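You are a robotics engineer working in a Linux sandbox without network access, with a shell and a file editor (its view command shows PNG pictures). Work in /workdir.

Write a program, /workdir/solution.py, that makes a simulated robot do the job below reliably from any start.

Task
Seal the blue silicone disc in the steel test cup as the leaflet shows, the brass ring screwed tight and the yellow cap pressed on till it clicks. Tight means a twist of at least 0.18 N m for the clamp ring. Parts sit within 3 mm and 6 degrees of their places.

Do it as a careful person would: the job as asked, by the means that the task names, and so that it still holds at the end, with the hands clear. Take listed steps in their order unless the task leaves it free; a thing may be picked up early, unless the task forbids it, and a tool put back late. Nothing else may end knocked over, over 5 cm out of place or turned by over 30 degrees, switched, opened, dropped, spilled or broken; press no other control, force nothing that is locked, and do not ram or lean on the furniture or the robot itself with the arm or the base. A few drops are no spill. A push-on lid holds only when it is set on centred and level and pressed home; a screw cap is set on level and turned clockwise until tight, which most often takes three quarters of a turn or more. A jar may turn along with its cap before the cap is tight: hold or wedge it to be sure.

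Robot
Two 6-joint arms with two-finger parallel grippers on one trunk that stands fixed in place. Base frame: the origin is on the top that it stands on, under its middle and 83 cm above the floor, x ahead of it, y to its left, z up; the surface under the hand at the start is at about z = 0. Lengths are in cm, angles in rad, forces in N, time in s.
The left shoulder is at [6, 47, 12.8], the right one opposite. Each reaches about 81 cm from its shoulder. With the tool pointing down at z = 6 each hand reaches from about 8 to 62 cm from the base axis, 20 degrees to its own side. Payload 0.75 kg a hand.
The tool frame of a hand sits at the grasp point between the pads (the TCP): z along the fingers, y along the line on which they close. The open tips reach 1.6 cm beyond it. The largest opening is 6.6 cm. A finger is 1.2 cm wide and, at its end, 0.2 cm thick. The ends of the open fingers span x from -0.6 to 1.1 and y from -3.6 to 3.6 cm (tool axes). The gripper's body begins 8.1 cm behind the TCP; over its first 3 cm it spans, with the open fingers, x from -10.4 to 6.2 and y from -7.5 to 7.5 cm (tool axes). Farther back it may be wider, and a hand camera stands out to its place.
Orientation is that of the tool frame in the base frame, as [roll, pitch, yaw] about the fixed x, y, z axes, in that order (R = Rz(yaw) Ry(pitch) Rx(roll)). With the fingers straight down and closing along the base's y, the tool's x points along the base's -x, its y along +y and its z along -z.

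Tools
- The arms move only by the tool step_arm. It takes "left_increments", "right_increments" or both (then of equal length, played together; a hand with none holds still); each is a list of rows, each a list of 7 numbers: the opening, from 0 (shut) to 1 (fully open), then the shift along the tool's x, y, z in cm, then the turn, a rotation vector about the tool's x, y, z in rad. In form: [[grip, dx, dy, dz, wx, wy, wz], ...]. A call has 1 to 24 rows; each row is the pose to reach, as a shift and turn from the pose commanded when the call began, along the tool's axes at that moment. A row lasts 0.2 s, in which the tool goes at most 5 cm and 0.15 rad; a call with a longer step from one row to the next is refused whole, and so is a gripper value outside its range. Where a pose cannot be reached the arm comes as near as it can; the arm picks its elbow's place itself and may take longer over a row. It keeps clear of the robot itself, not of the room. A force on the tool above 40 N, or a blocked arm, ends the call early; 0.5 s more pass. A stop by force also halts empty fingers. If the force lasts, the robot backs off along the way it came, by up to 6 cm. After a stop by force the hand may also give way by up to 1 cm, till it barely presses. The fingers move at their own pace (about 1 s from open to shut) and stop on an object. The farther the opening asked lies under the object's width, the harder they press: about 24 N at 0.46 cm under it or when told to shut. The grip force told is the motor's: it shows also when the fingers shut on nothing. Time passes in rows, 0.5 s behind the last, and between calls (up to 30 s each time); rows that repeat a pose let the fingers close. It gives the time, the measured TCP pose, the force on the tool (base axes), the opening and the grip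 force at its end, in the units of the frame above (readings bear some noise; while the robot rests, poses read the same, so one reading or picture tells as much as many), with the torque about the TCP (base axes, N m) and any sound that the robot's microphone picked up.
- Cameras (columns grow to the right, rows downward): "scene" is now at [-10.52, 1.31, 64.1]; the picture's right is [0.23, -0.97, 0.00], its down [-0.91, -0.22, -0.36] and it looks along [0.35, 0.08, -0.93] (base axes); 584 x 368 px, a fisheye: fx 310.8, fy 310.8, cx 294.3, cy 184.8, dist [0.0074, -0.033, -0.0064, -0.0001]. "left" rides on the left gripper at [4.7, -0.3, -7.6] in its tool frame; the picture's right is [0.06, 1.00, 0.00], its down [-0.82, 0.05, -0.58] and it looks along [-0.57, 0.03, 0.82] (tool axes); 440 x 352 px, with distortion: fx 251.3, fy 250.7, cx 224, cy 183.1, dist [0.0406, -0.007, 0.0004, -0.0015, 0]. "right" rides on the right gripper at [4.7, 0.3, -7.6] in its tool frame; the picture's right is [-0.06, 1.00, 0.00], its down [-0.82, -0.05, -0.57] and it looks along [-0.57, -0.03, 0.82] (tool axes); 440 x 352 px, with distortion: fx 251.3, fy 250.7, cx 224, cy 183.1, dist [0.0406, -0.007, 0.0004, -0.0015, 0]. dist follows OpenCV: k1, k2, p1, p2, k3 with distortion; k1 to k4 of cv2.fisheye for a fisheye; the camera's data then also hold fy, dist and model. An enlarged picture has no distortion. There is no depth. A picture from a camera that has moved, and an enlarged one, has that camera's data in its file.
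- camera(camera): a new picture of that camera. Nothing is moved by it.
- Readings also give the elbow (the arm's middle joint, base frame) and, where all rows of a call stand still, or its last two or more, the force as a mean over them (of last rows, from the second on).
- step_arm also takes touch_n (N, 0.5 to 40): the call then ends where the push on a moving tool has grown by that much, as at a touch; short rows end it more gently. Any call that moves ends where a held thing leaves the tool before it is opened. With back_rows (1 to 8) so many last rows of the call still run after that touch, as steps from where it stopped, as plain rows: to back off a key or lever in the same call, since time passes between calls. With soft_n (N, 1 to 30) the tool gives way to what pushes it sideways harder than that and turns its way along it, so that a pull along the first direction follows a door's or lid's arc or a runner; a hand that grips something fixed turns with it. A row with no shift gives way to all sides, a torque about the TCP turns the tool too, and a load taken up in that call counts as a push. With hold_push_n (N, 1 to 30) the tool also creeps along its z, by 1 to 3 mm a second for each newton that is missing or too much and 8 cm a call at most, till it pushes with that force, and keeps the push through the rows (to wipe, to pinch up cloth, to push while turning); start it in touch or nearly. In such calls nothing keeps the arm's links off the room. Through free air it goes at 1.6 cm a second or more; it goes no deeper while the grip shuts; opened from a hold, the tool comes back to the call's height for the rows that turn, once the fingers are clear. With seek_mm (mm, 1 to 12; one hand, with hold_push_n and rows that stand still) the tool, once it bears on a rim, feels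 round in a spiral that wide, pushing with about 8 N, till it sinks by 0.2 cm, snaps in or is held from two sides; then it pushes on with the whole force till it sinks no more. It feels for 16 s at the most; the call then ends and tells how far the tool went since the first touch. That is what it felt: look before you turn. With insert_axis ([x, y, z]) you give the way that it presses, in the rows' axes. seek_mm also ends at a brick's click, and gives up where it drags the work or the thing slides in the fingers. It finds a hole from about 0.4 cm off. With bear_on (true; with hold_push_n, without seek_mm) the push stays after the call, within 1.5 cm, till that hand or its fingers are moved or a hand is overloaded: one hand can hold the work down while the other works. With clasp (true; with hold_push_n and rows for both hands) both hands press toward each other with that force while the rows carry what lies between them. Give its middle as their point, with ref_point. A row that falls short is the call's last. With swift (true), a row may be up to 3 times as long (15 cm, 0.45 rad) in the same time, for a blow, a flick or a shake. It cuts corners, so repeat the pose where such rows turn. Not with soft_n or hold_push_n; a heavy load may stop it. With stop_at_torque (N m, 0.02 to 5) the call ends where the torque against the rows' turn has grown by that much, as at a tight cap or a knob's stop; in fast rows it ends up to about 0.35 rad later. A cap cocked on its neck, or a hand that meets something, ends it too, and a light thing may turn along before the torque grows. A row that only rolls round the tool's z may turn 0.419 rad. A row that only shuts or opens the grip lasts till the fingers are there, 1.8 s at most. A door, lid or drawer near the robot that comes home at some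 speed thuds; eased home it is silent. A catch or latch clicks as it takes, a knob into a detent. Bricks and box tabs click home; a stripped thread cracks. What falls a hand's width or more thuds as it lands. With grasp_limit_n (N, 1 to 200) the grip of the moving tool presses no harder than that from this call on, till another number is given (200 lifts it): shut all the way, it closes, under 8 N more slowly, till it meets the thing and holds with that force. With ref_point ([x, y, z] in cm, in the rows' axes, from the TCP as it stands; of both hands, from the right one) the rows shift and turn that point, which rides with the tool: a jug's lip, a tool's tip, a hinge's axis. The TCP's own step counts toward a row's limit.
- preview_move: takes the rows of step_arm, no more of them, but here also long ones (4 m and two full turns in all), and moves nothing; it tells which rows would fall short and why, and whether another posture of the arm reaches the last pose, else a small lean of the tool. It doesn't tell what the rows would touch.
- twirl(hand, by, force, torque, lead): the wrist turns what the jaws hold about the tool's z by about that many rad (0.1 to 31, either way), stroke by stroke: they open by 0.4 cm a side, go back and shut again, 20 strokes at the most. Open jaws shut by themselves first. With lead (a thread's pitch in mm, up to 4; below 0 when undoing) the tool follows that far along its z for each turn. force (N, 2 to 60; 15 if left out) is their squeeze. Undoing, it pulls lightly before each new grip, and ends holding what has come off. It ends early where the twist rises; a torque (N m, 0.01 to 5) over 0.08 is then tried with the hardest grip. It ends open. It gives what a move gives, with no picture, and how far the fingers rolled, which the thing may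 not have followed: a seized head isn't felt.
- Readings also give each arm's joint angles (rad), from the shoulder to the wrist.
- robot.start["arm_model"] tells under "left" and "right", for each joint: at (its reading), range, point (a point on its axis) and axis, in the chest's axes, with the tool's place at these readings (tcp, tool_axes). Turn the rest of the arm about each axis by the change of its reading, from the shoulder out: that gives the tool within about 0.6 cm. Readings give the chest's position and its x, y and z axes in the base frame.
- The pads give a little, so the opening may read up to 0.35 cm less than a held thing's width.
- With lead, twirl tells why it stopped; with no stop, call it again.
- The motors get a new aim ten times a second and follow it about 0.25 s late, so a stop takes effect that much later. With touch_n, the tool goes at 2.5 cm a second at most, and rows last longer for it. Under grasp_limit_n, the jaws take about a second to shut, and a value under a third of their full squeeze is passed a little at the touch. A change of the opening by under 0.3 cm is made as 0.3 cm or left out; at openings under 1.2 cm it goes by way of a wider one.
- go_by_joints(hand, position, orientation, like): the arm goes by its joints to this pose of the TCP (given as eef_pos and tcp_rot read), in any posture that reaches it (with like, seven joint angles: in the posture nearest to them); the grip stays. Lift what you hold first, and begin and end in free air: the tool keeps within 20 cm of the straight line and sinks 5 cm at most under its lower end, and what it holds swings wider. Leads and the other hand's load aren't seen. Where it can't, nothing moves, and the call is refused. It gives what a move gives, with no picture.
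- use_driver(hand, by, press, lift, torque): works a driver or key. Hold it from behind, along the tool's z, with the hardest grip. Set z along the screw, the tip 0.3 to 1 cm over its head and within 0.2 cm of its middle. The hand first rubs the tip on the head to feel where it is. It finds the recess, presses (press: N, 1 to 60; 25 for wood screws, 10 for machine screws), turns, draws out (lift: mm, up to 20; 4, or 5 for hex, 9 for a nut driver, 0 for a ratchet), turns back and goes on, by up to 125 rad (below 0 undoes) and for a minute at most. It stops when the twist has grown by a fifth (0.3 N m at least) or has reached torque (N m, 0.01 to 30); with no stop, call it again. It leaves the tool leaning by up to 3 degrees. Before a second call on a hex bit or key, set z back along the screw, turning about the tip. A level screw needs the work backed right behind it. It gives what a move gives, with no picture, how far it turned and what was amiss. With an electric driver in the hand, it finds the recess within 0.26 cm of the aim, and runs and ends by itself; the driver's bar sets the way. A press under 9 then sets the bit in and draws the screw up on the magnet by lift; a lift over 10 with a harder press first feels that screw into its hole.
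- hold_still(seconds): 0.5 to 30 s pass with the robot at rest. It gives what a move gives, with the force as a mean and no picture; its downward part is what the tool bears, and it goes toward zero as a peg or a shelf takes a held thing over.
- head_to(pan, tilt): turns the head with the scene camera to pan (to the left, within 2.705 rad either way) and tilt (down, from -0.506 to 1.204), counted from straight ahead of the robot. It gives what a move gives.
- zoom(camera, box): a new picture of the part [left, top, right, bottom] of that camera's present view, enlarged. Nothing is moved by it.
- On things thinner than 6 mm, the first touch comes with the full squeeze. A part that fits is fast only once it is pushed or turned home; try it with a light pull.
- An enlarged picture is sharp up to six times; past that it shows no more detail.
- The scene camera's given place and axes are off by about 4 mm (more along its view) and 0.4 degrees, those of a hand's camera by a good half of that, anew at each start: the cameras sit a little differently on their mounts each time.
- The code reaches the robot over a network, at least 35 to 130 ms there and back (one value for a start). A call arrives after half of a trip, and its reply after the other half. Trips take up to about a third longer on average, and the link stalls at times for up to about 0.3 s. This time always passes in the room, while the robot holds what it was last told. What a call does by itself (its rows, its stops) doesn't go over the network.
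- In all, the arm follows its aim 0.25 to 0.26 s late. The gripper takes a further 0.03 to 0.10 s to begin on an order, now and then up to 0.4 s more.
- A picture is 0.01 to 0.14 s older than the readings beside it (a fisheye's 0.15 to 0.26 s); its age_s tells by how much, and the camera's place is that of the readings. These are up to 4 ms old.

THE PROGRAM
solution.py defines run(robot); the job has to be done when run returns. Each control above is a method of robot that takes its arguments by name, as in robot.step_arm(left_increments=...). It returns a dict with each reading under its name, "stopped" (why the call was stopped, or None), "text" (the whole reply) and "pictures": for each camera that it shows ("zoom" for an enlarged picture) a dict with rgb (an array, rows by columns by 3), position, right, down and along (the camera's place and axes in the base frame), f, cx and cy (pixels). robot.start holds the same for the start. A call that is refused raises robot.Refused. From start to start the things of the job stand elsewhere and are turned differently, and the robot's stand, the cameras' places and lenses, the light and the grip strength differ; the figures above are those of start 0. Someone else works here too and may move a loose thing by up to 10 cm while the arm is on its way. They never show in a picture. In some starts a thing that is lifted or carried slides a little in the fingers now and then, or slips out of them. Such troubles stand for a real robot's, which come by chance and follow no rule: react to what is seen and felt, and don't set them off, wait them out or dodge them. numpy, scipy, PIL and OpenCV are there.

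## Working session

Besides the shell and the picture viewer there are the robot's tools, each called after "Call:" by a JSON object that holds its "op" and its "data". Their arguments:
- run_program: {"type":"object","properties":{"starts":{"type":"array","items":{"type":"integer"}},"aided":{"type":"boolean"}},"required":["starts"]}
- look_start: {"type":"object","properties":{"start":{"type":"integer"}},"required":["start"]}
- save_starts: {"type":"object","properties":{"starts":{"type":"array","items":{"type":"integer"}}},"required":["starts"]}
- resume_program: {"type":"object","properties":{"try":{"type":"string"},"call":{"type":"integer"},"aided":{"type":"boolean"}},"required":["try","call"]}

Start 0 reads:
time: 0.0
left_eef_pos: [28.8, -0.11, 21.78]
left_tcp_rot: [3.121, -0.01, 3.134]
left_force: [1.6, -2.3, 0.7]
left_wrist_torque: [0.01, 0.0, -0.02]
left_opening: 6.59
left_finger_force: 0.1
left_joint angles: [1.121, 0.764, 0.0, 0.415, 0.0, 1.986, 1.112]
left_elbow: [16.89, 24.41, 30.3]
right_eef_pos: [26.03, -40.38, 35.17]
right_tcp_rot: [-3.138, -0.014, 3.14]
right_force: [1.3, -0.3, 0.5]
right_wrist_torque: [-0.03, -0.01, 0.0]
right_opening: 6.59
right_finger_force: 0.2
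right_joint angles: [0.319, -0.391, 0.0, 1.538, 0.0, 2.011, 0.319]
right_elbow: [0.31, -48.9, 42.8]
chest position: [0.0, -0.01, 12.79]
chest axes: [[1.0, -0.0004, 0.0], [0.0004, 1.0, 0.0], [0.0, 0.0, 1.0]]
head pan, tilt: [0.234, 1.201]
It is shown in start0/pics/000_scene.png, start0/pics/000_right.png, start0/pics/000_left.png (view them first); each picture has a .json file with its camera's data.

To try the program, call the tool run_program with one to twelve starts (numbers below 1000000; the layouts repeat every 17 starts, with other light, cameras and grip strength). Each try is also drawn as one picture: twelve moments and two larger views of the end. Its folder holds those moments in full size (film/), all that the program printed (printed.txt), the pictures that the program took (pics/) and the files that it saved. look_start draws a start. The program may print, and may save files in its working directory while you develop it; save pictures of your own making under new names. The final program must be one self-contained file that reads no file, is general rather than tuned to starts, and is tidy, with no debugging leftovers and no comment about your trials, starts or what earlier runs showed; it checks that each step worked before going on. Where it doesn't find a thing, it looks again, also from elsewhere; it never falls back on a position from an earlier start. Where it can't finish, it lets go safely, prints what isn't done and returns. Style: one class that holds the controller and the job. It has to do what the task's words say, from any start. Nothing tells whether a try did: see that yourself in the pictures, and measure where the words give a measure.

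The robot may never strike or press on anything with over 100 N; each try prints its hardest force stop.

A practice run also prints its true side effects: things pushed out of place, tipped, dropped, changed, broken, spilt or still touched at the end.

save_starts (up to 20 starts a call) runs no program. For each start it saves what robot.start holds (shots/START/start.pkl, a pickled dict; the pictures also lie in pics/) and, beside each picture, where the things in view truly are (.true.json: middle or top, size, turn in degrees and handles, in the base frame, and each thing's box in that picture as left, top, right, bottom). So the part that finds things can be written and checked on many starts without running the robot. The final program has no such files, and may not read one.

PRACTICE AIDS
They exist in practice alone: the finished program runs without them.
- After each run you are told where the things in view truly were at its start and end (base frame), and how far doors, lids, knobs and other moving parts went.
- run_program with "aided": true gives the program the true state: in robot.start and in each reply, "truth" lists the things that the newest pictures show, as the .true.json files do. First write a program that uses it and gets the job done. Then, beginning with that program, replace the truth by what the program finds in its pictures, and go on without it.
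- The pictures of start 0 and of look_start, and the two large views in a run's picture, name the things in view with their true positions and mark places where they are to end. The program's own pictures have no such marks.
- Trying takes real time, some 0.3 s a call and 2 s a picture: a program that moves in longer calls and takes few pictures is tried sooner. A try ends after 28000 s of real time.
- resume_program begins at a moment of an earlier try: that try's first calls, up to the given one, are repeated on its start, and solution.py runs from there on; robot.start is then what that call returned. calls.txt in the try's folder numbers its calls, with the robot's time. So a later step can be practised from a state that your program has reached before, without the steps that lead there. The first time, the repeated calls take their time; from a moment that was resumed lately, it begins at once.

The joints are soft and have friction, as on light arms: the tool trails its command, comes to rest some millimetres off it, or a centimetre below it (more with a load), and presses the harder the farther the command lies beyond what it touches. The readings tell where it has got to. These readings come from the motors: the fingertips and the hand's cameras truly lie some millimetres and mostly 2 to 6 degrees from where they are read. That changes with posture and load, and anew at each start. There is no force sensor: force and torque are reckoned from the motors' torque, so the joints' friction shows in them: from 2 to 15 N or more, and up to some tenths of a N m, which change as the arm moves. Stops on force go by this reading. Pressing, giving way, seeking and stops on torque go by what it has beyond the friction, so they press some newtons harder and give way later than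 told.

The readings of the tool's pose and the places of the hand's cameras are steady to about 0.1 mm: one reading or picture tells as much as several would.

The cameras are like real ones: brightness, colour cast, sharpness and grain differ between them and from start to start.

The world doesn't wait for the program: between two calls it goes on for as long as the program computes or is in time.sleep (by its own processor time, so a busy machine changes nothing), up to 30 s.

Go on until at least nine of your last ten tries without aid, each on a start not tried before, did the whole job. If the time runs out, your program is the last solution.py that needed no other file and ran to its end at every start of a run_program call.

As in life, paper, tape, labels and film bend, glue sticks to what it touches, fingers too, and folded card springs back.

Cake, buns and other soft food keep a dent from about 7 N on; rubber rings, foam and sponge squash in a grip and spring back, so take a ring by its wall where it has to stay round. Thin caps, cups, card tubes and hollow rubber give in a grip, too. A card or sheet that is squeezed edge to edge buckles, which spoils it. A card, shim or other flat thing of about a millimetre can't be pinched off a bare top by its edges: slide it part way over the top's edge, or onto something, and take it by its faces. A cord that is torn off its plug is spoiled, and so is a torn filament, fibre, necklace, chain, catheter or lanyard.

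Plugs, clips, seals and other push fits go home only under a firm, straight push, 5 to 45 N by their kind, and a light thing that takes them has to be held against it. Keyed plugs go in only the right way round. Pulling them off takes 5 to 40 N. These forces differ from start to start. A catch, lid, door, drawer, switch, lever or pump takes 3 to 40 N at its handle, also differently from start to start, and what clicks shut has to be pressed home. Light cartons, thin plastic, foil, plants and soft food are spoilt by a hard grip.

```bash
cd /workdir; ls -laR . | head -50; cat start0/pics/*.json; nproc; free -g; python3 -V
```

```text
.:
total 16
drwxr-xr-x  4 agent agent 4096 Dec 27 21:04 .
drwxr-xr-x 22 root  root  4096 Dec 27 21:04 ..
drwxr-xr-x  2 agent agent 4096 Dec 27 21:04 pics
drwxr-xr-x  3 agent agent 4096 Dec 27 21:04 start0

./pics:
total 8
drwxr-xr-x 2 agent agent 4096 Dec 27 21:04 .
drwxr-xr-x 4 agent agent 4096 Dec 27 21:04 ..

./start0:
total 12
drwxr-xr-x 3 agent agent 4096 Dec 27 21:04 .
drwxr-xr-x 4 agent agent 4096 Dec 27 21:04 ..
drwxr-xr-x 2 agent agent 4096 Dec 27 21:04 pics

./start0/pics:
total 748
drwxr-xr-x 2 agent agent   4096 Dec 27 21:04 .
drwxr-xr-x 3 agent agent   4096 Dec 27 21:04 ..
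-rw-r--r-- 1 agent agent    272 Jan  1  1970 000_left.json
-rw-r--r-- 1 agent agent 176692 Jan  1  1970 000_left.png
-rw-r--r-- 1 agent agent    276 Jan  1  1970 000_right.json
-rw-r--r-- 1 agent agent 196801 Jan  1  1970 000_right.png
-rw-r--r-- 1 agent agent    269 Jan  1  1970 000_scene.json
-rw-r--r-- 1 agent agent 362741 Jan  1  1970 000_scene.png
{"position": [24.22, -0.48, 29.37], "right": [-0.0524, 0.9984, 0.0218], "down": [0.823, 0.0308, 0.5673], "along": [0.5657, 0.0478, -0.8232], "f": 251.3, "cx": 224.0, "cy": 183.1, "fy": 250.7, "dist": [0.0406, -0.007, 0.0004, -0.0015, 0], "model": "radial", "age_s": 0.026}{"position": [21.43, -39.97, 42.85], "right": [0.0605, 0.9981, -0.0056], "down": [0.8248, -0.0468, 0.5635], "along": [0.5622, -0.0387, -0.8261], "f": 251.3, "cx": 224.0, "cy": 183.1, "fy": 250.7, "dist": [0.0406, -0.007, 0.0004, -0.0015, 0], "model": "radial", "age_s": 0.033}{"position": [-10.52, 1.31, 64.1], "right": [0.2312, -0.9729, 0.0], "down": [-0.9068, -0.2155, -0.3624], "along": [0.3525, 0.0838, -0.932], "f": 310.8, "cx": 294.3, "cy": 184.8, "fy": 310.8, "dist": [0.0074, -0.033, -0.0064, -0.0001], "model": "fisheye", "age_s": 0.25}2
               total        used        free      shared  buff/cache   available
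Mem:               3           0           3           0           0           3
Swap:              0           0           0
Python 3.13.15
```

View /workdir/start0/pics/000_scene.png

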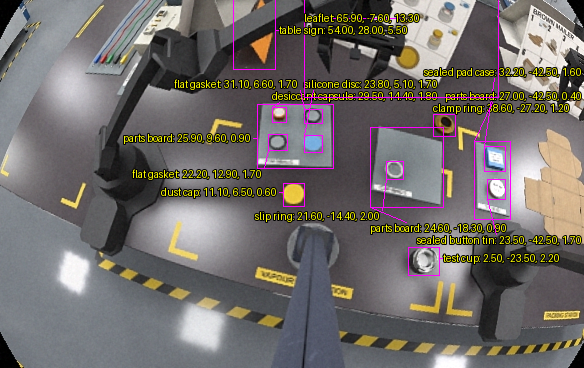

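View /workdir/start0/pics/000_left.png

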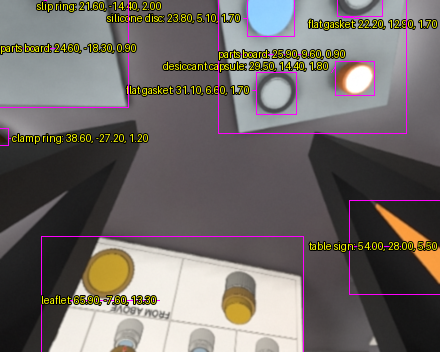

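View /workdir/start0/pics/000_right.png

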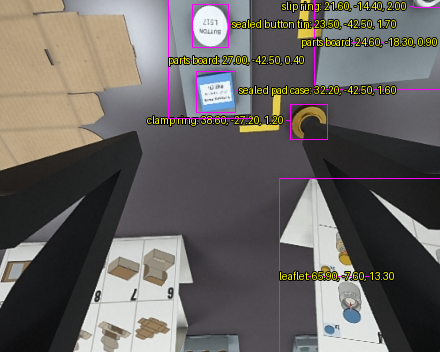

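Call:
{"op": "save_starts", "data": {"starts": [0,1,2,3,4,5,6,7,8,9,10,11,12,13,14,15,16]}}

```text
shots/0: start.pkl, pics/000_scene.true.json, pics/000_right.true.json, pics/000_left.true.json
shots/1: start.pkl, pics/000_scene.true.json, pics/000_right.true.json, pics/000_left.true.json
shots/2: start.pkl, pics/000_scene.true.json, pics/000_right.true.json, pics/000_left.true.json
shots/3: start.pkl, pics/000_scene.true.json, pics/000_right.true.json, pics/000_left.true.json
shots/4: start.pkl, pics/000_scene.true.json, pics/000_right.true.json, pics/000_left.true.json
shots/5: start.pkl, pics/000_scene.true.json, pics/000_right.true.json, pics/000_left.true.json
shots/6: start.pkl, pics/000_scene.true.json, pics/000_right.true.json, pics/000_left.true.json
shots/7: start.pkl, pics/000_scene.true.json, pics/000_right.true.json, pics/000_left.true.json
shots/8: start.pkl, pics/000_scene.true.json, pics/000_right.true.json, pics/000_left.true.json
shots/9: start.pkl, pics/000_scene.true.json, pics/000_right.true.json, pics/000_left.true.json
shots/10: start.pkl, pics/000_scene.true.json, pics/000_right.true.json, pics/000_left.true.json
shots/11: start.pkl, pics/000_scene.true.json, pics/000_right.true.json, pics/000_left.true.json
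shots/12: start.pkl, pics/000_scene.true.json, pics/000_right.true.json, pics/000_left.true.json
shots/13: start.pkl, pics/000_scene.true.json, pics/000_right.true.json, pics/000_left.true.json
shots/14: start.pkl, pics/000_scene.true.json, pics/000_right.true.json, pics/000_left.true.json
shots/15: start.pkl, pics/000_scene.true.json, pics/000_right.true.json, pics/000_left.true.json
shots/16: start.pkl, pics/000_scene.true.json, pics/000_right.true.json, pics/000_left.true.json
```

```bash
cd /workdir; ls -R shots/0; cat shots/0/pics/000_scene.true.json; echo; python3 -c "
import pickle
s=pickle.load(open('shots/0/start.pkl','rb'))
for k,v in s.items():
    if k=='pictures':
        for c,p in v.items(): print(c,{a:(b if a!='rgb' else b.shape) for a,b in p.items()})
    else: print(k,':',v)
"; pip list 2>/dev/null
```

```text
shots/0:
pics
start.pkl

shots/0/pics:
000_left.json
000_left.png
000_left.true.json
000_right.json
000_right.png
000_right.true.json
000_scene.json
000_scene.png
000_scene.true.json
{"time_s": 0.0, "things": [{"name": "test cup", "centre": [2.5, -23.5, 2.2], "size": [5.4, 5.4, 4.4], "yaw": -140.0, "tilt": 0, "foot_top_z": [0.0, 4.4], "box": [408, 247, 439, 275]}, {"name": "desiccant capsule", "centre": [29.5, 14.4, 1.8], "size": [3.0, 3.0, 2.0], "yaw": -78.0, "tilt": 0, "foot_top_z": [0.8, 2.8], "box": [272, 107, 286, 122]}, {"name": "flat gasket", "centre": [22.2, 12.9, 1.7], "size": [4.2, 4.2, 0.2], "yaw": -78.0, "tilt": 0, "foot_top_z": [1.6, 1.8], "box": [268, 134, 287, 150]}, {"name": "silicone disc", "centre": [23.8, 5.1, 1.7], "size": [4.2, 4.2, 0.2], "yaw": -78.0, "tilt": 0, "foot_top_z": [1.6, 1.8], "box": [304, 135, 322, 152]}, {"name": "flat gasket", "centre": [31.1, 6.6, 1.7], "size": [4.2, 4.2, 0.2], "yaw": -78.0, "tilt": 0, "foot_top_z":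 [1.6, 1.8], "box": [304, 109, 322, 123]}, {"name": "slip ring", "centre": [21.6, -14.4, 2.0], "size": [4.2, 4.2, 0.7], "yaw": -89.0, "tilt": 0, "foot_top_z": [1.6, 2.3], "box": [386, 161, 403, 179]}, {"name": "clamp ring", "centre": [38.6, -27.2, 1.2], "size": [5.8, 5.8, 2.3], "yaw": -127.0, "tilt": 0, "foot_top_z": [0.0, 2.3], "box": [433, 114, 455, 136]}, {"name": "dust cap", "centre": [11.1, 6.5, 0.6], "size": [4.6, 4.6, 1.2], "yaw": -108.0, "tilt": 0, "foot_top_z": [0.0, 1.2], "box": [283, 183, 304, 206]}, {"name": "parts board", "centre": [25.9, 9.6, 0.9], "size": [17.0, 17.0, 1.8], "yaw": -78.0, "tilt": 0, "foot_top_z": [0.0, 1.8], "box": [257, 104, 333, 168]}, {"name": "parts board", "centre": [24.6, -18.3, 0.9], "size": [17.0, 17.0, 1.8], "yaw": -89.0, "tilt": 0, "foot_top_z": [0.0, 1.8], "box": [370, 127, 443, 207]}, {"name": "sealed button tin", "centre": [23.5, -42.5, 1.7], "size": [4.8, 4.8, 1.7], "yaw": -97.0, "tilt": 0, "foot_top_z": [0.8, 2.5], "box": [487, 179, 505, 199]}, {"name": "sealed pad case", "centre": [32.2, -42.5, 1.6], "size": [5.4, 5.4, 1.6], "yaw": -86.0, "tilt": 0, "foot_top_z": [0.8, 2.4], "box": [484, 146, 505, 171]}, {"name": "parts board", "centre": [27.0, -42.5, 0.4], "size": [11.0, 19.0, 0.8], "yaw": -90.0, "tilt": 0, "foot_top_z": [0.0, 0.8], "box": [474, 141, 510, 219]}, {"name": "leaflet", "centre": [65.9, -7.6, 13.3], "size": [42.0, 19.3, 26.5], "yaw": -106.0, "tilt": 0, "foot_top_z": [0.0, 26.5], "box": [304, -60, 498, 97]}, {"name": "table sign", "centre": [54.0, 28.0, 5.5], "size": [20.0, 9.0, 11.0], "yaw": -174.0, "tilt": 0, "foot_top_z": [0.0, 11.0], "box": [233, -3, 275, 69]}]}
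stopped : None
text : time: 0.0
left_eef_pos: [28.8, -0.11, 21.78]
left_tcp_rot: [3.121, -0.01, 3.134]
left_force: [1.6, -2.3, 0.7]
left_wrist_torque: [0.01, 0.0, -0.02]
left_opening: 6.59
left_finger_force: 0.1
left_joint angles: [1.121, 0.764, 0.0, 0.415, 0.0, 1.986, 1.112]
left_elbow: [16.89, 24.41, 30.3]
right_eef_pos: [26.03, -40.38, 35.17]
right_tcp_rot: [-3.138, -0.014, 3.14]
right_force: [1.3, -0.3, 0.5]
right_wrist_torque: [-0.03, -0.01, 0.0]
right_opening: 6.59
right_finger_force: 0.2
right_joint angles: [0.319, -0.391, 0.0, 1.538, 0.0, 2.011, 0.319]
right_elbow: [0.31, -48.9, 42.8]
chest position: [0.0, -0.01, 12.79]
chest axes: [[1.0, -0.0004, 0.0], [0.0004, 1.0, 0.0], [0.0, 0.0, 1.0]]
head pan, tilt: [0.234, 1.201]
time : 0.0
left_eef_pos : [28.8, -0.11, 21.78]
left_tcp_rot : [3.121, -0.01, 3.134]
left_force : [1.6, -2.3, 0.7]
left_wrist_torque : [0.01, 0.0, -0.02]
left_opening : 6.59
left_finger_force : 0.1
left_joint angles : [1.121, 0.764, 0.0, 0.415, 0.0, 1.986, 1.112]
left_elbow : [16.89, 24.41, 30.3]
right_eef_pos : [26.03, -40.38, 35.17]
right_tcp_rot : [-3.138, -0.014, 3.14]
right_force : [1.3, -0.3, 0.5]
right_wrist_torque : [-0.03, -0.01, 0.0]
right_opening : 6.59
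right_finger_force : 0.2
right_joint angles : [0.319, -0.391, 0.0, 1.538, 0.0, 2.011, 0.319]
right_elbow : [0.31, -48.9, 42.8]
chest position : [0.0, -0.01, 12.79]
chest axes : [[1.0, -0.0004, 0.0], [0.0004, 1.0, 0.0], [0.0, 0.0, 1.0]]
head pan, tilt : [0.234, 1.201]
scene {'position': array([-10.52,   1.31,  64.1 ]), 'right': array([ 0.2312, -0.9729,  0.    ]), 'down': array([-0.9068, -0.2155, -0.3624]), 'along': array([ 0.3525,  0.0838, -0.932 ]), 'f': 310.8, 'cx': 294.3, 'cy': 184.8, 'fy': 310.8, 'dist': array([ 0.0074, -0.033 , -0.0064, -0.0001]), 'model': 'fisheye', 'age_s': 0.25, 'rgb': (368, 584, 3)}
right {'position': array([ 21.43, -39.97,  42.85]), 'right': array([ 0.0605,  0.9981, -0.0056]), 'down': array([ 0.8248, -0.0468,  0.5635]), 'along': array([ 0.5622, -0.0387, -0.8261]), 'f': 251.3, 'cx': 224.0, 'cy': 183.1, 'fy': 250.7, 'dist': array([ 0.0406, -0.007 ,  0.0004, -0.0015,  0.    ]), 'model': 'radial', 'age_s': 0.033, 'rgb': (352, 440, 3)}
left {'position': array([24.22, -0.48, 29.37]), 'right': array([-0.0524,  0.9984,  0.0218]), 'down': array([0.823 , 0.0308, 0.5673]), 'along': array([ 0.5657,  0.0478, -0.8232]), 'f': 251.3, 'cx': 224.0, 'cy': 183.1, 'fy': 250.7, 'dist': array([ 0.0406, -0.007 ,  0.0004, -0.0015,  0.    ]), 'model': 'radial', 'age_s': 0.026, 'rgb': (352, 440, 3)}
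arm_model : {'left': {'at': [1.11998, 0.76445, 0.0, 0.41556, 0.00035, 1.98549, 1.11212], 'range': [[-3.05433, 3.05433], [-1.81514, 1.22173], [0.0, 0.0], [0.03491, 3.10669], [-3.05433, 3.05433], [-1.8326, 2.19911], [-3.05433, 3.05433]], 'point': [[6.0, 47.0, -4.8], [6.0, 47.0, 0.0], [6.0, 47.0, 0.0], [16.92, 24.44, 17.53], [24.98, 7.8, 25.15], [29.01, -0.53, 28.96], [28.89, -0.3, 18.49]], 'axis': [[0.0, 0.0, -1.0], [0.9001, 0.4357, 0.0], [0.0, 0.0, 0.0], [0.9001, 0.4357, 0.0], [-0.4029, 0.8323, -0.3808], [0.9002, 0.4355, -0.0004], [0.0108, -0.0214, 0.9997]], 'slides': [False, False, False, False, False, False, False], 'tcp': [28.8, -0.1, 8.99], 'tool_axes': [[-0.9999, 0.0071, 0.0102], [0.0074, 0.9997, 0.0214], [-0.01, 0.0214, -0.9997]]}, 'right': {'at': [0.3194, -0.39148, 0.0, 1.53816, 0.0007, 2.01044, 0.31992], 'range': [[-3.05433, 3.05433], [-1.81514, 1.22173], [0.0, 0.0], [0.03491, 3.10669], [-3.05433, 3.05433], [-1.8326, 2.19911], [-3.05433, 3.05433]], 'point': [[6.0, -47.0, -4.8], [6.0, -47.0, 0.0], [6.0, -47.0, 0.0], [0.36, -48.87, 30.01], [17.66, -43.14, 38.24], [26.32, -40.28, 42.35], [26.16, -40.33, 31.88]], 'axis': [[0.0, 0.0, 1.0], [-0.314, 0.9494, 0.0], [0.0, 0.0, 0.0], [-0.314, 0.9494, 0.0], [0.8653, 0.2861, 0.4116], [-0.3142, 0.9494, 0.0006], [-0.0148, -0.0043, -0.9999]], 'slides': [False, False, False, False, False, False, False], 'tcp': [26.03, -40.37, 22.38], 'tool_axes': [[-0.9999, 0.0012, 0.014], [0.0011, 1.0, -0.0043], [-0.014, -0.0043, -0.9999]]}}
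```

```bash
cd /workdir; cat > tab.py <<'E'
import json,pickle
for s in range(17):
    st=pickle.load(open(f'shots/{s}/start.pkl','rb'))
    th={}
    for c in ['scene','left','right']:
        for t in json.load(open(f'shots/{s}/pics/000_{c}.true.json'))['things']:
            th[(t['name'],tuple(t['centre']))]=t
    print('---',s,st['left_eef_pos'],st['right_eef_pos'],st['head pan, tilt'],st['pictures']['scene']['position'],st['chest position'])
    for k in sorted(th):
        t=th[k]; print('   ',t['name'],t['centre'],t['size'],t['yaw'],t['foot_top_z'])
E
python3 tab.py; python3 -c "import cv2,scipy,numpy;print(cv2.__version__,scipy.__version__,numpy.__version__)"
```

```text
--- 0 [28.8, -0.11, 21.78] [26.03, -40.38, 35.17] [0.234, 1.201] [-10.52   1.31  64.1 ] [0.0, -0.01, 12.79]
    clamp ring [38.6, -27.2, 1.2] [5.8, 5.8, 2.3] -127.0 [0.0, 2.3]
    desiccant capsule [29.5, 14.4, 1.8] [3.0, 3.0, 2.0] -78.0 [0.8, 2.8]
    dust cap [11.1, 6.5, 0.6] [4.6, 4.6, 1.2] -108.0 [0.0, 1.2]
    flat gasket [22.2, 12.9, 1.7] [4.2, 4.2, 0.2] -78.0 [1.6, 1.8]
    flat gasket [31.1, 6.6, 1.7] [4.2, 4.2, 0.2] -78.0 [1.6, 1.8]
    leaflet [65.9, -7.6, 13.3] [42.0, 19.3, 26.5] -106.0 [0.0, 26.5]
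    parts board [24.6, -18.3, 0.9] [17.0, 17.0, 1.8] -89.0 [0.0, 1.8]
    parts board [25.9, 9.6, 0.9] [17.0, 17.0, 1.8] -78.0 [0.0, 1.8]
    parts board [27.0, -42.5, 0.4] [11.0, 19.0, 0.8] -90.0 [0.0, 0.8]
    sealed button tin [23.5, -42.5, 1.7] [4.8, 4.8, 1.7] -97.0 [0.8, 2.5]
    sealed pad case [32.2, -42.5, 1.6] [5.4, 5.4, 1.6] -86.0 [0.8, 2.4]
    silicone disc [23.8, 5.1, 1.7] [4.2, 4.2, 0.2] -78.0 [1.6, 1.8]
    slip ring [21.6, -14.4, 2.0] [4.2, 4.2, 0.7] -89.0 [1.6, 2.3]
    table sign [54.0, 28.0, 5.5] [20.0, 9.0, 11.0] -174.0 [0.0, 11.0]
    test cup [2.5, -23.5, 2.2] [5.4, 5.4, 4.4] -140.0 [0.0, 4.4]
--- 1 [32.07, 14.95, 24.53] [33.44, -11.05, 25.41] [0.138, 1.0] [-9.03  0.96 65.37] [0.01, -0.0, 12.8]
    clamp ring [27.8, -20.3, 2.0] [5.8, 5.8, 2.3] -98.0 [0.8, 3.1]
    desiccant capsule [30.1, 24.3, 1.8] [3.0, 3.0, 2.0] -97.0 [0.8, 2.8]
    dust cap [14.8, -29.0, 1.0] [4.6, 4.6, 1.2] -149.0 [-0.2, 2.2]
    flat gasket [22.6, 25.2, 1.7] [4.2, 4.2, 0.2] -97.0 [1.6, 1.8]
    flat gasket [29.1, 16.4, 1.7] [4.2, 4.2, 0.2] -97.0 [1.6, 1.8]
    leaflet [67.3, -6.1, 13.3] [42.0, 19.3, 26.5] -102.0 [0.0, 26.5]
    parts board [24.0, -19.9, 0.9] [17.0, 17.0, 1.8] -97.0 [0.0, 1.8]
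    parts board [25.1, 20.9, 0.9] [17.0, 17.0, 1.8] -97.0 [0.0, 1.8]
    parts board [27.0, -42.5, 0.4] [11.0, 19.0, 0.8] -90.0 [0.0, 0.8]
    sealed button tin [23.5, -42.5, 1.7] [4.8, 4.8, 1.7] -97.0 [0.8, 2.5]
    sealed pad case [32.2, -42.5, 1.6] [5.4, 5.4, 1.6] -86.0 [0.8, 2.4]
    silicone disc [21.6, 17.3, 1.7] [4.2, 4.2, 0.2] -97.0 [1.6, 1.8]
    slip ring [21.5, -15.6, 2.0] [4.2, 4.2, 0.7] -97.0 [1.6, 2.3]
    table sign [54.0, 28.0, 5.5] [20.0, 9.0, 11.0] -174.0 [0.0, 11.0]
    test cup [22.9, -5.2, 2.2] [5.4, 5.4, 4.4] -177.0 [0.0, 4.4]
    wiring chart [65.0, 42.7, 17.6] [42.0, 15.5, 35.2] 180.0 [0.0, 35.2]
--- 2 [30.85, 17.33, 26.25] [26.92, -10.35, 27.21] [-0.391, 1.201] [-10.79  -2.15  64.1 ] [-0.01, -0.01, 12.8]
    clamp ring [27.7, -30.7, 1.8] [5.8, 5.8, 2.3] 91.0 [0.0, 3.6]
    desiccant capsule [31.2, 24.9, 1.8] [3.0, 3.0, 2.0] -103.0 [0.8, 2.8]
    dust cap [8.0, -9.7, 0.6] [4.6, 4.6, 1.2] -115.0 [0.0, 1.2]
    flat gasket [23.9, 26.6, 1.7] [4.2, 4.2, 0.2] -103.0 [1.6, 1.8]
    flat gasket [29.4, 17.1, 1.7] [4.2, 4.2, 0.2] -103.0 [1.6, 1.8]
    parts board [22.9, -21.0, 0.9] [17.0, 17.0, 1.8] -98.0 [0.0, 1.8]
    parts board [25.9, 22.0, 0.9] [17.0, 17.0, 1.8] -103.0 [0.0, 1.8]
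    parts board [27.0, -42.5, 0.4] [11.0, 19.0, 0.8] -90.0 [0.0, 0.8]
    sealed button tin [23.5, -42.5, 1.7] [4.8, 4.8, 1.7] -97.0 [0.8, 2.5]
    sealed pad case [32.2, -42.5, 1.6] [5.4, 5.4, 1.6] -86.0 [0.8, 2.4]
    silicone disc [22.1, 18.8, 1.7] [4.2, 4.2, 0.2] -103.0 [1.6, 1.8]
    slip ring [20.5, -16.6, 2.0] [4.2, 4.2, 0.7] -98.0 [1.6, 2.3]
    table sign [54.0, 28.0, 5.5] [20.0, 9.0, 11.0] -174.0 [0.0, 11.0]
    test cup [22.3, -0.8, 2.2] [5.4, 5.4, 4.4] -104.0 [0.0, 4.4]
    wiring chart [65.0, 42.8, 17.6] [42.0, 15.5, 35.2] -180.0 [0.0, 35.2]
--- 3 [35.9, 21.38, 21.95] [33.76, -9.81, 21.85] [0.173, 1.037] [-9.3   1.17 65.12] [-0.01, -0.02, 12.8]
    clamp ring [29.6, -29.9, 1.6] [5.8, 5.8, 2.3] 29.0 [-0.2, 3.3]
    desiccant capsule [30.0, 17.7, 1.8] [3.0, 3.0, 2.0] -88.0 [0.8, 2.8]
    dust cap [10.3, 2.2, 0.6] [4.6, 4.6, 1.2] -56.0 [0.0, 1.2]
    flat gasket [22.5, 17.5, 1.7] [4.2, 4.2, 0.2] -88.0 [1.6, 1.8]
    flat gasket [30.2, 9.7, 1.7] [4.2, 4.2, 0.2] -88.0 [1.6, 1.8]
    leaflet [71.8, -11.6, 13.3] [42.0, 19.3, 26.5] -104.0 [0.0, 26.5]
    parts board [20.2, -20.4, 0.9] [17.0, 17.0, 1.8] -100.0 [0.0, 1.8]
    parts board [25.6, 13.6, 0.9] [17.0, 17.0, 1.8] -88.0 [0.0, 1.8]
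    parts board [27.0, -42.5, 0.4] [11.0, 19.0, 0.8] -90.0 [0.0, 0.8]
    sealed button tin [23.5, -42.5, 1.7] [4.8, 4.8, 1.7] -97.0 [0.8, 2.5]
    sealed pad case [32.2, -42.5, 1.6] [5.4, 5.4, 1.6] -86.0 [0.8, 2.4]
    silicone disc [22.7, 9.5, 1.7] [4.2, 4.2, 0.2] -88.0 [1.6, 1.8]
    slip ring [18.0, -15.9, 2.0] [4.2, 4.2, 0.7] -100.0 [1.6, 2.3]
    table sign [54.0, 28.0, 5.5] [20.0, 9.0, 11.0] -174.0 [0.0, 11.0]
    test cup [11.7, 12.3, 2.2] [5.4, 5.4, 4.4] -98.0 [0.0, 4.4]
    wiring chart [65.0, 42.7, 17.6] [42.0, 15.5, 35.2] 180.0 [0.0, 35.2]
--- 4 [33.62, 24.81, 22.06] [34.39, -7.41, 21.83] [0.229, 0.92] [-8.68  1.71 65.96] [0.0, -0.0, 12.82]
    clamp ring [39.9, -28.8, 1.2] [5.8, 5.8, 2.3] 58.0 [0.0, 2.3]
    desiccant capsule [28.3, 28.8, 1.8] [3.0, 3.0, 2.0] -68.0 [0.8, 2.8]
    dust cap [15.0, 2.3, 0.6] [4.6, 4.6, 1.2] 91.0 [0.0, 1.2]
    flat gasket [21.4, 26.1, 1.7] [4.2, 4.2, 0.2] -68.0 [1.6, 1.8]
    flat gasket [31.3, 21.4, 1.7] [4.2, 4.2, 0.2] -68.0 [1.6, 1.8]
    leaflet [67.1, -8.5, 13.3] [42.0, 19.3, 26.5] -104.0 [0.0, 26.5]
    parts board [17.2, -18.7, 0.9] [17.0, 17.0, 1.8] -99.0 [0.0, 1.8]
    parts board [25.6, 23.5, 0.9] [17.0, 17.0, 1.8] -68.0 [0.0, 1.8]
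    parts board [35.0, 60.5, 0.8] [13.0, 7.0, 1.6] 180.0 [0.0, 1.6]
    rubber strip [35.0, 60.0, 1.9] [10.0, 2.0, 0.6] 180.0 [1.6, 2.2]
    sealed pad case [32.2, -42.5, 1.6] [5.4, 5.4, 1.6] -86.0 [0.8, 2.4]
    silicone disc [24.3, 18.6, 1.7] [4.2, 4.2, 0.2] -68.0 [1.6, 1.8]
    slip ring [14.8, -14.3, 2.0] [4.2, 4.2, 0.7] -99.0 [1.6, 2.3]
    table sign [54.0, 28.0, 5.5] [20.0, 9.0, 11.0] -174.0 [0.0, 11.0]
    test cup [24.9, 4.6, 2.2] [5.4, 5.4, 4.4] -5.0 [0.0, 4.4]
    wiring chart [65.0, 42.7, 17.6] [42.0, 15.5, 35.2] 180.0 [0.0, 35.2]
--- 5 [34.43, 23.67, 22.02] [34.24, -8.01, 21.82] [0.379, 1.199] [-10.75   2.09  64.11] [-0.0, 0.01, 12.78]
    clamp ring [29.5, -29.3, 1.6] [5.8, 5.8, 2.3] 22.0 [-0.2, 3.3]
    desiccant capsule [28.4, 25.8, 1.8] [3.0, 3.0, 2.0] -78.0 [0.8, 2.8]
    dust cap [13.7, -24.9, 1.1] [4.6, 4.6, 1.2] 28.0 [-0.2, 2.3]
    flat gasket [21.1, 24.3, 1.7] [4.2, 4.2, 0.2] -78.0 [1.6, 1.8]
    flat gasket [30.1, 18.0, 1.7] [4.2, 4.2, 0.2] -78.0 [1.6, 1.8]
    parts board [23.1, -18.9, 0.9] [17.0, 17.0, 1.8] -123.0 [0.0, 1.8]
    parts board [24.9, 21.0, 0.9] [17.0, 17.0, 1.8] -78.0 [0.0, 1.8]
    parts board [27.0, -42.5, 0.4] [11.0, 19.0, 0.8] -90.0 [0.0, 0.8]
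    rubber strip [35.0, 60.0, 1.9] [10.0, 2.0, 0.6] 180.0 [1.6, 2.2]
    sealed button tin [23.5, -42.5, 1.7] [4.8, 4.8, 1.7] -97.0 [0.8, 2.5]
    sealed pad case [32.2, -42.5, 1.6] [5.4, 5.4, 1.6] -86.0 [0.8, 2.4]
    silicone disc [22.8, 16.4, 1.7] [4.2, 4.2, 0.2] -78.0 [1.6, 1.8]
    slip ring [22.8, -13.9, 2.0] [4.2, 4.2, 0.7] -123.0 [1.6, 2.3]
    table sign [54.0, 28.0, 5.5] [20.0, 9.0, 11.0] -174.0 [0.0, 11.0]
    test cup [17.4, 2.8, 2.2] [5.4, 5.4, 4.4] -23.0 [0.0, 4.4]
    wiring chart [65.0, 42.7, 17.6] [42.0, 15.5, 35.2] 180.0 [0.0, 35.2]
--- 6 [31.85, 15.32, 21.95] [33.41, -10.9, 21.85] [-0.49, 0.717] [-8.49 -4.01 67.58] [-0.0, 0.02, 12.81]
    clamp ring [33.3, -25.2, 1.2] [5.8, 5.8, 2.3] -86.0 [0.0, 2.3]
    desiccant capsule [30.0, 21.3, 1.8] [3.0, 3.0, 2.0] -77.0 [0.8, 2.8]
    dust cap [13.5, -26.2, 1.4] [4.6, 4.6, 1.2] -4.0 [0.8, 2.0]
    flat gasket [22.7, 19.6, 1.7] [4.2, 4.2, 0.2] -77.0 [1.6, 1.8]
    flat gasket [31.8, 13.6, 1.7] [4.2, 4.2, 0.2] -77.0 [1.6, 1.8]
    leaflet [73.7, -2.9, 13.3] [42.0, 19.3, 26.5] -97.0 [0.0, 26.5]
    parts board [19.7, -18.3, 0.9] [17.0, 17.0, 1.8] -90.0 [0.0, 1.8]
    parts board [26.5, 16.4, 0.9] [17.0, 17.0, 1.8] -77.0 [0.0, 1.8]
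    parts board [27.0, -42.5, 0.4] [11.0, 19.0, 0.8] -90.0 [0.0, 0.8]
    sealed button tin [23.5, -42.5, 1.7] [4.8, 4.8, 1.7] -97.0 [0.8, 2.5]
    sealed pad case [32.2, -42.5, 1.6] [5.4, 5.4, 1.6] -86.0 [0.8, 2.4]
    silicone disc [24.5, 11.9, 1.7] [4.2, 4.2, 0.2] -77.0 [1.6, 1.8]
    slip ring [16.7, -14.3, 2.0] [4.2, 4.2, 0.7] -90.0 [1.6, 2.3]
    table sign [54.0, 28.0, 5.5] [20.0, 9.0, 11.0] -174.0 [0.0, 11.0]
    test cup [21.6, -0.3, 2.2] [5.4, 5.4, 4.4] 150.0 [0.0, 4.4]
    wiring chart [65.0, 42.7, 17.6] [42.0, 15.5, 35.2] 180.0 [0.0, 35.2]
--- 7 [27.37, 9.27, 27.59] [32.19, -14.19, 21.9] [-0.447, 1.201] [-10.92  -2.43  64.1 ] [0.01, 0.0, 12.79]
    clamp ring [36.7, -20.9, 1.2] [5.8, 5.8, 2.3] -99.0 [0.0, 2.3]
    desiccant capsule [30.5, 18.8, 1.8] [3.0, 3.0, 2.0] -114.0 [0.8, 2.8]
    dust cap [11.3, -30.6, 0.6] [4.6, 4.6, 1.2] -172.0 [0.0, 1.2]
    flat gasket [23.6, 22.0, 1.7] [4.2, 4.2, 0.2] -114.0 [1.6, 1.8]
    flat gasket [27.1, 11.6, 1.7] [4.2, 4.2, 0.2] -114.0 [1.6, 1.8]
    leaflet [65.0, -11.3, 13.3] [42.0, 19.3, 26.5] -106.0 [0.0, 26.5]
    parts board [22.8, -21.6, 0.9] [17.0, 17.0, 1.8] -90.0 [0.0, 1.8]
    parts board [24.7, 17.1, 0.9] [17.0, 17.0, 1.8] -114.0 [0.0, 1.8]
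    parts board [27.0, -42.5, 0.4] [11.0, 19.0, 0.8] -90.0 [0.0, 0.8]
    sealed button tin [23.5, -42.5, 1.7] [4.8, 4.8, 1.7] -97.0 [0.8, 2.5]
    sealed pad case [32.2, -42.5, 1.6] [5.4, 5.4, 1.6] -86.0 [0.8, 2.4]
    silicone disc [20.3, 14.7, 1.7] [4.2, 4.2, 0.2] -114.0 [1.6, 1.8]
    slip ring [19.8, -17.6, 2.0] [4.2, 4.2, 0.7] -90.0 [1.6, 2.3]
    table sign [54.0, 28.0, 5.5] [20.0, 9.0, 11.0] -174.0 [0.0, 11.0]
    test cup [24.4, -5.4, 2.2] [5.4, 5.4, 4.4] -154.0 [0.0, 4.4]
--- 8 [39.53, 31.72, 22.04] [33.82, -9.44, 21.82] [0.157, 1.121] [-9.85  0.99 64.58] [0.0, 0.0, 12.79]
    clamp ring [40.5, -21.3, 1.2] [5.8, 5.8, 2.3] 25.0 [0.0, 2.3]
    desiccant capsule [28.5, 26.5, 1.8] [3.0, 3.0, 2.0] -82.0 [0.8, 2.8]
    dust cap [25.9, -7.1, 0.6] [4.6, 4.6, 1.2] 59.0 [0.0, 1.2]
    flat gasket [21.1, 25.4, 1.7] [4.2, 4.2, 0.2] -82.0 [1.6, 1.8]
    flat gasket [29.7, 18.6, 1.7] [4.2, 4.2, 0.2] -82.0 [1.6, 1.8]
    parts board [19.9, -21.1, 0.9] [17.0, 17.0, 1.8] -113.0 [0.0, 1.8]
    parts board [24.6, 21.9, 0.9] [17.0, 17.0, 1.8] -82.0 [0.0, 1.8]
    parts board [35.0, 60.5, 0.8] [13.0, 7.0, 1.6] 180.0 [0.0, 1.6]
    rubber strip [35.0, 60.0, 1.9] [10.0, 2.0, 0.6] 180.0 [1.6, 2.2]
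    sealed pad case [32.2, -42.5, 1.6] [5.4, 5.4, 1.6] -86.0 [0.8, 2.4]
    silicone disc [22.2, 17.5, 1.7] [4.2, 4.2, 0.2] -82.0 [1.6, 1.8]
    slip ring [18.6, -16.2, 2.0] [4.2, 4.2, 0.7] -113.0 [1.6, 2.3]
    strip fixture [54.0, 58.8, 3.7] [19.0, 12.0, 7.4] 180.0 [0.0, 7.4]
    table sign [54.0, 28.0, 5.5] [20.0, 9.0, 11.0] -174.0 [0.0, 11.0]
    test cup [21.3, 4.2, 2.2] [5.4, 5.4, 4.4] -59.0 [0.0, 4.4]
    wiring chart [65.0, 42.7, 17.6] [42.0, 15.5, 35.2] 180.0 [0.0, 35.2]
--- 9 [29.91, 18.99, 25.8] [34.87, -4.22, 21.77] [0.209, 1.201] [-10.48   1.18  64.11] [-0.01, 0.02, 12.78]
    clamp ring [31.3, -31.3, 1.2] [5.8, 5.8, 2.3] 92.0 [0.0, 2.3]
    desiccant capsule [28.6, 27.6, 1.8] [3.0, 3.0, 2.0] -74.0 [0.8, 2.8]
    dust cap [16.4, -26.5, 1.1] [4.6, 4.6, 1.2] 0.0 [-0.2, 2.3]
    flat gasket [21.4, 25.5, 1.7] [4.2, 4.2, 0.2] -74.0 [1.6, 1.8]
    flat gasket [30.8, 19.9, 1.7] [4.2, 4.2, 0.2] -74.0 [1.6, 1.8]
    leaflet [71.9, -6.6, 13.3] [42.0, 19.3, 26.5] -80.0 [0.0, 26.5]
    parts board [25.4, 22.5, 0.9] [17.0, 17.0, 1.8] -74.0 [0.0, 1.8]
    parts board [25.6, -18.4, 0.9] [17.0, 17.0, 1.8] -90.0 [0.0, 1.8]
    sealed pad case [32.2, -42.5, 1.6] [5.4, 5.4, 1.6] -86.0 [0.8, 2.4]
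    silicone disc [23.6, 17.8, 1.7] [4.2, 4.2, 0.2] -74.0 [1.6, 1.8]
    slip ring [22.6, -14.4, 2.0] [4.2, 4.2, 0.7] -90.0 [1.6, 2.3]
    table sign [54.0, 28.0, 5.5] [20.0, 9.0, 11.0] -174.0 [0.0, 11.0]
    test cup [17.8, 4.2, 2.2] [5.4, 5.4, 4.4] -4.0 [0.0, 4.4]
--- 10 [31.73, 15.61, 21.96] [33.12, -12.1, 26.23] [0.328, 0.794] [-8.26  2.64 66.95] [-0.01, -0.0, 12.79]
    clamp ring [34.5, -23.4, 1.6] [5.8, 5.8, 2.3] 24.0 [-0.2, 3.4]
    desiccant capsule [30.9, 22.3, 1.8] [3.0, 3.0, 2.0] -103.0 [0.8, 2.8]
    dust cap [17.6, 3.1, 0.6] [4.6, 4.6, 1.2] -174.0 [0.0, 1.2]
    flat gasket [23.6, 24.0, 1.7] [4.2, 4.2, 0.2] -103.0 [1.6, 1.8]
    flat gasket [29.1, 14.5, 1.7] [4.2, 4.2, 0.2] -103.0 [1.6, 1.8]
    parts board [24.3, -21.1, 0.9] [17.0, 17.0, 1.8] -100.0 [0.0, 1.8]
    parts board [25.6, 19.4, 0.9] [17.0, 17.0, 1.8] -103.0 [0.0, 1.8]
    parts board [27.0, -42.5, 0.4] [11.0, 19.0, 0.8] -90.0 [0.0, 0.8]
    sealed button tin [23.5, -42.5, 1.7] [4.8, 4.8, 1.7] -97.0 [0.8, 2.5]
    sealed pad case [32.2, -42.5, 1.6] [5.4, 5.4, 1.6] -86.0 [0.8, 2.4]
    silicone disc [21.8, 16.2, 1.7] [4.2, 4.2, 0.2] -103.0 [1.6, 1.8]
    slip ring [22.0, -16.6, 2.0] [4.2, 4.2, 0.7] -100.0 [1.6, 2.3]
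    table sign [54.0, 28.0, 5.5] [20.0, 9.0, 11.0] -174.0 [0.0, 11.0]
    test cup [19.1, -6.9, 2.2] [5.4, 5.4, 4.4] 177.0 [0.0, 4.4]
    wiring chart [65.0, 42.7, 17.6] [42.0, 15.5, 35.2] 180.0 [0.0, 35.2]
--- 11 [32.74, 13.35, 24.3] [31.59, -15.6, 21.98] [-0.648, 1.201] [-11.41  -3.47  63.8 ] [-0.01, -0.02, 12.81]
    clamp ring [36.4, -24.4, 1.6] [5.8, 5.8, 2.3] -46.0 [-0.2, 3.5]
    desiccant capsule [30.8, 11.6, 1.8] [3.0, 3.0, 2.0] -109.0 [0.8, 2.8]
    dust cap [24.8, -27.2, 1.4] [4.6, 4.6, 1.2] -176.0 [0.8, 2.0]
    flat gasket [23.7, 14.0, 1.7] [4.2, 4.2, 0.2] -109.0 [1.6, 1.8]
    flat gasket [28.2, 4.0, 1.7] [4.2, 4.2, 0.2] -109.0 [1.6, 1.8]
    leaflet [69.3, -10.8, 13.3] [42.0, 19.3, 26.5] -107.0 [0.0, 26.5]
    parts board [25.2, 9.3, 0.9] [17.0, 17.0, 1.8] -109.0 [0.0, 1.8]
    parts board [25.4, -19.4, 0.9] [17.0, 17.0, 1.8] -81.0 [0.0, 1.8]
    parts board [27.0, -42.5, 0.4] [11.0, 19.0, 0.8] -90.0 [0.0, 0.8]
    sealed button tin [23.5, -42.5, 1.7] [4.8, 4.8, 1.7] -97.0 [0.8, 2.5]
    sealed pad case [32.2, -42.5, 1.6] [5.4, 5.4, 1.6] -86.0 [0.8, 2.4]
    silicone disc [21.1, 6.5, 1.7] [4.2, 4.2, 0.2] -109.0 [1.6, 1.8]
    slip ring [21.9, -15.9, 2.0] [4.2, 4.2, 0.7] -81.0 [1.6, 2.3]
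    table sign [54.0, 28.0, 5.5] [20.0, 9.0, 11.0] -174.0 [0.0, 11.0]
    test cup [9.7, 1.7, 2.2] [5.4, 5.4, 4.4] 92.0 [0.0, 4.4]
--- 12 [32.82, 12.96, 24.18] [32.75, -12.94, 24.01] [-0.065, 1.201] [-10.38  -0.36  64.1 ] [-0.01, -0.01, 12.8]
    clamp ring [27.9, -27.3, 1.8] [5.8, 5.8, 2.3] -119.0 [-0.1, 3.7]
    desiccant capsule [30.9, 19.7, 1.8] [3.0, 3.0, 2.0] -89.0 [0.8, 2.8]
    dust cap [18.7, -3.8, 0.6] [4.6, 4.6, 1.2] -39.0 [0.0, 1.2]
    flat gasket [23.4, 19.7, 1.7] [4.2, 4.2, 0.2] -89.0 [1.6, 1.8]
    flat gasket [30.9, 11.7, 1.7] [4.2, 4.2, 0.2] -89.0 [1.6, 1.8]
    leaflet [70.4, -1.5, 13.3] [42.0, 19.3, 26.5] -92.0 [0.0, 26.5]
    parts board [19.9, -21.3, 0.9] [17.0, 17.0, 1.8] -106.0 [0.0, 1.8]
    parts board [26.4, 15.7, 0.9] [17.0, 17.0, 1.8] -89.0 [0.0, 1.8]
    parts board [27.0, -42.5, 0.4] [11.0, 19.0, 0.8] -90.0 [0.0, 0.8]
    sealed button tin [23.5, -42.5, 1.7] [4.8, 4.8, 1.7] -97.0 [0.8, 2.5]
    sealed pad case [32.2, -42.5, 1.6] [5.4, 5.4, 1.6] -86.0 [0.8, 2.4]
    silicone disc [23.4, 11.7, 1.7] [4.2, 4.2, 0.2] -89.0 [1.6, 1.8]
    slip ring [18.1, -16.6, 2.0] [4.2, 4.2, 0.7] -106.0 [1.6, 2.3]
    table sign [54.0, 28.0, 5.5] [20.0, 9.0, 11.0] -174.0 [0.0, 11.0]
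    test cup [26.6, -2.7, 2.2] [5.4, 5.4, 4.4] -9.0 [0.0, 4.4]
--- 13 [33.47, 10.97, 21.86] [32.14, -14.33, 21.96] [-0.511, 1.201] [-11.09  -2.75  64.1 ] [-0.0, 0.0, 12.79]
    clamp ring [28.9, -32.0, 1.2] [5.8, 5.8, 2.3] -61.0 [0.0, 2.3]
    desiccant capsule [31.0, 20.4, 1.8] [3.0, 3.0, 2.0] -94.0 [0.8, 2.8]
    dust cap [9.1, -29.7, 0.6] [4.6, 4.6, 1.2] -138.0 [0.0, 1.2]
    flat gasket [23.5, 21.0, 1.7] [4.2, 4.2, 0.2] -94.0 [1.6, 1.8]
    flat gasket [30.4, 12.4, 1.7] [4.2, 4.2, 0.2] -94.0 [1.6, 1.8]
    leaflet [70.4, -8.0, 13.3] [42.0, 19.3, 26.5] -103.0 [0.0, 26.5]
    parts board [26.1, -18.3, 0.9] [17.0, 17.0, 1.8] -95.0 [0.0, 1.8]
    parts board [26.2, 16.7, 0.9] [17.0, 17.0, 1.8] -94.0 [0.0, 1.8]
    parts board [27.0, -42.5, 0.4] [11.0, 19.0, 0.8] -90.0 [0.0, 0.8]
    sealed button tin [23.5, -42.5, 1.7] [4.8, 4.8, 1.7] -97.0 [0.8, 2.5]
    sealed pad case [32.2, -42.5, 1.6] [5.4, 5.4, 1.6] -86.0 [0.8, 2.4]
    silicone disc [23.0, 13.0, 1.7] [4.2, 4.2, 0.2] -94.0 [1.6, 1.8]
    slip ring [23.5, -14.0, 2.0] [4.2, 4.2, 0.7] -95.0 [1.6, 2.3]
    table sign [54.0, 28.0, 5.5] [20.0, 9.0, 11.0] -174.0 [0.0, 11.0]
    test cup [20.8, 0.0, 2.2] [5.4, 5.4, 4.4] 59.0 [0.0, 4.4]
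--- 14 [40.89, 36.58, 26.41] [28.76, -0.49, 21.75] [-0.049, 1.201] [-10.37  -0.27  64.1 ] [-0.0, 0.0, 12.8]
    clamp ring [32.4, -19.9, 1.8] [5.8, 5.8, 2.3] 57.0 [-0.3, 3.8]
    desiccant capsule [27.3, 28.1, 1.8] [3.0, 3.0, 2.0] -76.0 [0.8, 2.8]
    dust cap [21.8, -4.4, 0.6] [4.6, 4.6, 1.2] -175.0 [0.0, 1.2]
    flat gasket [20.0, 26.2, 1.7] [4.2, 4.2, 0.2] -76.0 [1.6, 1.8]
    flat gasket [29.2, 20.3, 1.7] [4.2, 4.2, 0.2] -76.0 [1.6, 1.8]
    parts board [22.5, -18.7, 0.9] [17.0, 17.0, 1.8] -79.0 [0.0, 1.8]
    parts board [23.9, 23.1, 0.9] [17.0, 17.0, 1.8] -76.0 [0.0, 1.8]
    parts board [35.0, 60.5, 0.8] [13.0, 7.0, 1.6] 180.0 [0.0, 1.6]
    rubber strip [35.0, 60.0, 1.9] [10.0, 2.0, 0.6] 180.0 [1.6, 2.2]
    silicone disc [22.0, 18.5, 1.7] [4.2, 4.2, 0.2] -76.0 [1.6, 1.8]
    slip ring [18.8, -15.4, 2.0] [4.2, 4.2, 0.7] -79.0 [1.6, 2.3]
    strip fixture [54.0, 58.8, 3.7] [19.0, 12.0, 7.4] 180.0 [0.0, 7.4]
    table sign [54.0, 28.0, 5.5] [20.0, 9.0, 11.0] -174.0 [0.0, 11.0]
    test cup [9.0, 6.2, 2.2] [5.4, 5.4, 4.4] 96.0 [0.0, 4.4]
    wiring chart [65.9, 42.5, 17.6] [42.0, 15.5, 35.2] -179.0 [0.0, 35.2]
--- 15 [35.18, 22.5, 22.0] [33.96, -9.02, 21.87] [-0.34, 1.201] [-10.69  -1.88  64.1 ] [0.0, -0.02, 12.8]
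    clamp ring [39.8, -26.2, 1.2] [5.8, 5.8, 2.3] 115.0 [0.0, 2.3]
    desiccant capsule [29.1, 24.7, 1.8] [3.0, 3.0, 2.0] -95.0 [0.8, 2.8]
    dust cap [8.4, -22.5, 0.6] [4.6, 4.6, 1.2] 176.0 [0.0, 1.2]
    flat gasket [21.6, 25.3, 1.7] [4.2, 4.2, 0.2] -95.0 [1.6, 1.8]
    flat gasket [28.3, 16.7, 1.7] [4.2, 4.2, 0.2] -95.0 [1.6, 1.8]
    leaflet [68.3, -11.6, 13.3] [42.0, 19.3, 26.5] -94.0 [0.0, 26.5]
    parts board [22.8, -18.3, 0.9] [17.0, 17.0, 1.8] -84.0 [0.0, 1.8]
    parts board [24.2, 21.1, 0.9] [17.0, 17.0, 1.8] -95.0 [0.0, 1.8]
    parts board [27.0, -42.5, 0.4] [11.0, 19.0, 0.8] -90.0 [0.0, 0.8]
    sealed button tin [23.5, -42.5, 1.7] [4.8, 4.8, 1.7] -97.0 [0.8, 2.5]
    sealed pad case [32.2, -42.5, 1.6] [5.4, 5.4, 1.6] -86.0 [0.8, 2.4]
    silicone disc [20.9, 17.4, 1.7] [4.2, 4.2, 0.2] -95.0 [1.6, 1.8]
    slip ring [19.4, -14.6, 2.0] [4.2, 4.2, 0.7] -84.0 [1.6, 2.3]
    table sign [54.0, 28.0, 5.5] [20.0, 9.0, 11.0] -174.0 [0.0, 11.0]
    test cup [14.2, 6.0, 2.2] [5.4, 5.4, 4.4] -95.0 [0.0, 4.4]
    wiring chart [65.0, 42.7, 17.6] [42.0, 15.5, 35.2] 180.0 [0.0, 35.2]
--- 16 [31.27, 16.53, 28.02] [27.58, -8.13, 26.17] [-0.482, 1.201] [-11.01  -2.61  64.11] [-0.0, -0.01, 12.8]
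    clamp ring [40.7, -24.4, 1.2] [5.8, 5.8, 2.3] -131.0 [0.0, 2.3]
    desiccant capsule [29.1, 22.8, 1.8] [3.0, 3.0, 2.0] -104.0 [0.8, 2.8]
    dust cap [15.0, 0.8, 0.6] [4.6, 4.6, 1.2] -89.0 [0.0, 1.2]
    flat gasket [21.8, 24.6, 1.7] [4.2, 4.2, 0.2] -104.0 [1.6, 1.8]
    flat gasket [27.1, 15.0, 1.7] [4.2, 4.2, 0.2] -104.0 [1.6, 1.8]
    leaflet [68.5, -3.6, 13.3] [42.0, 19.3, 26.5] -98.0 [0.0, 26.5]
    parts board [23.7, 20.0, 0.9] [17.0, 17.0, 1.8] -104.0 [0.0, 1.8]
    parts board [26.1, -20.1, 0.9] [17.0, 17.0, 1.8] -101.0 [0.0, 1.8]
    parts board [27.0, -42.5, 0.4] [11.0, 19.0, 0.8] -90.0 [0.0, 0.8]
    sealed button tin [23.5, -42.5, 1.7] [4.8, 4.8, 1.7] -97.0 [0.8, 2.5]
    sealed pad case [32.2, -42.5, 1.6] [5.4, 5.4, 1.6] -86.0 [0.8, 2.4]
    silicone disc [19.8, 16.9, 1.7] [4.2, 4.2, 0.2] -104.0 [1.6, 1.8]
    slip ring [23.9, -15.6, 2.0] [4.2, 4.2, 0.7] -101.0 [1.6, 2.3]
    table sign [54.0, 28.0, 5.5] [20.0, 9.0, 11.0] -174.0 [0.0, 11.0]
    test cup [25.5, -4.1, 2.2] [5.4, 5.4, 4.4] -111.0 [0.0, 4.4]
4.12.0 1.16.1 2.3.5
```

```bash
cd /workdir; python3 -c "
from PIL import Image
import pickle
for k,ss in enumerate([range(0,9),range(9,17)]):
    im=Image.new('RGB',(584*3,368*3))
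    for i,s in enumerate(ss):
        st=pickle.load(open(f'shots/{s}/start.pkl','rb'))
        im.paste(Image.fromarray(st['pictures']['scene']['rgb']),((i%3)*584,(i//3)*368))
    im.save(f'pics/all{k}.png')
"
```

```text
(no output)
```

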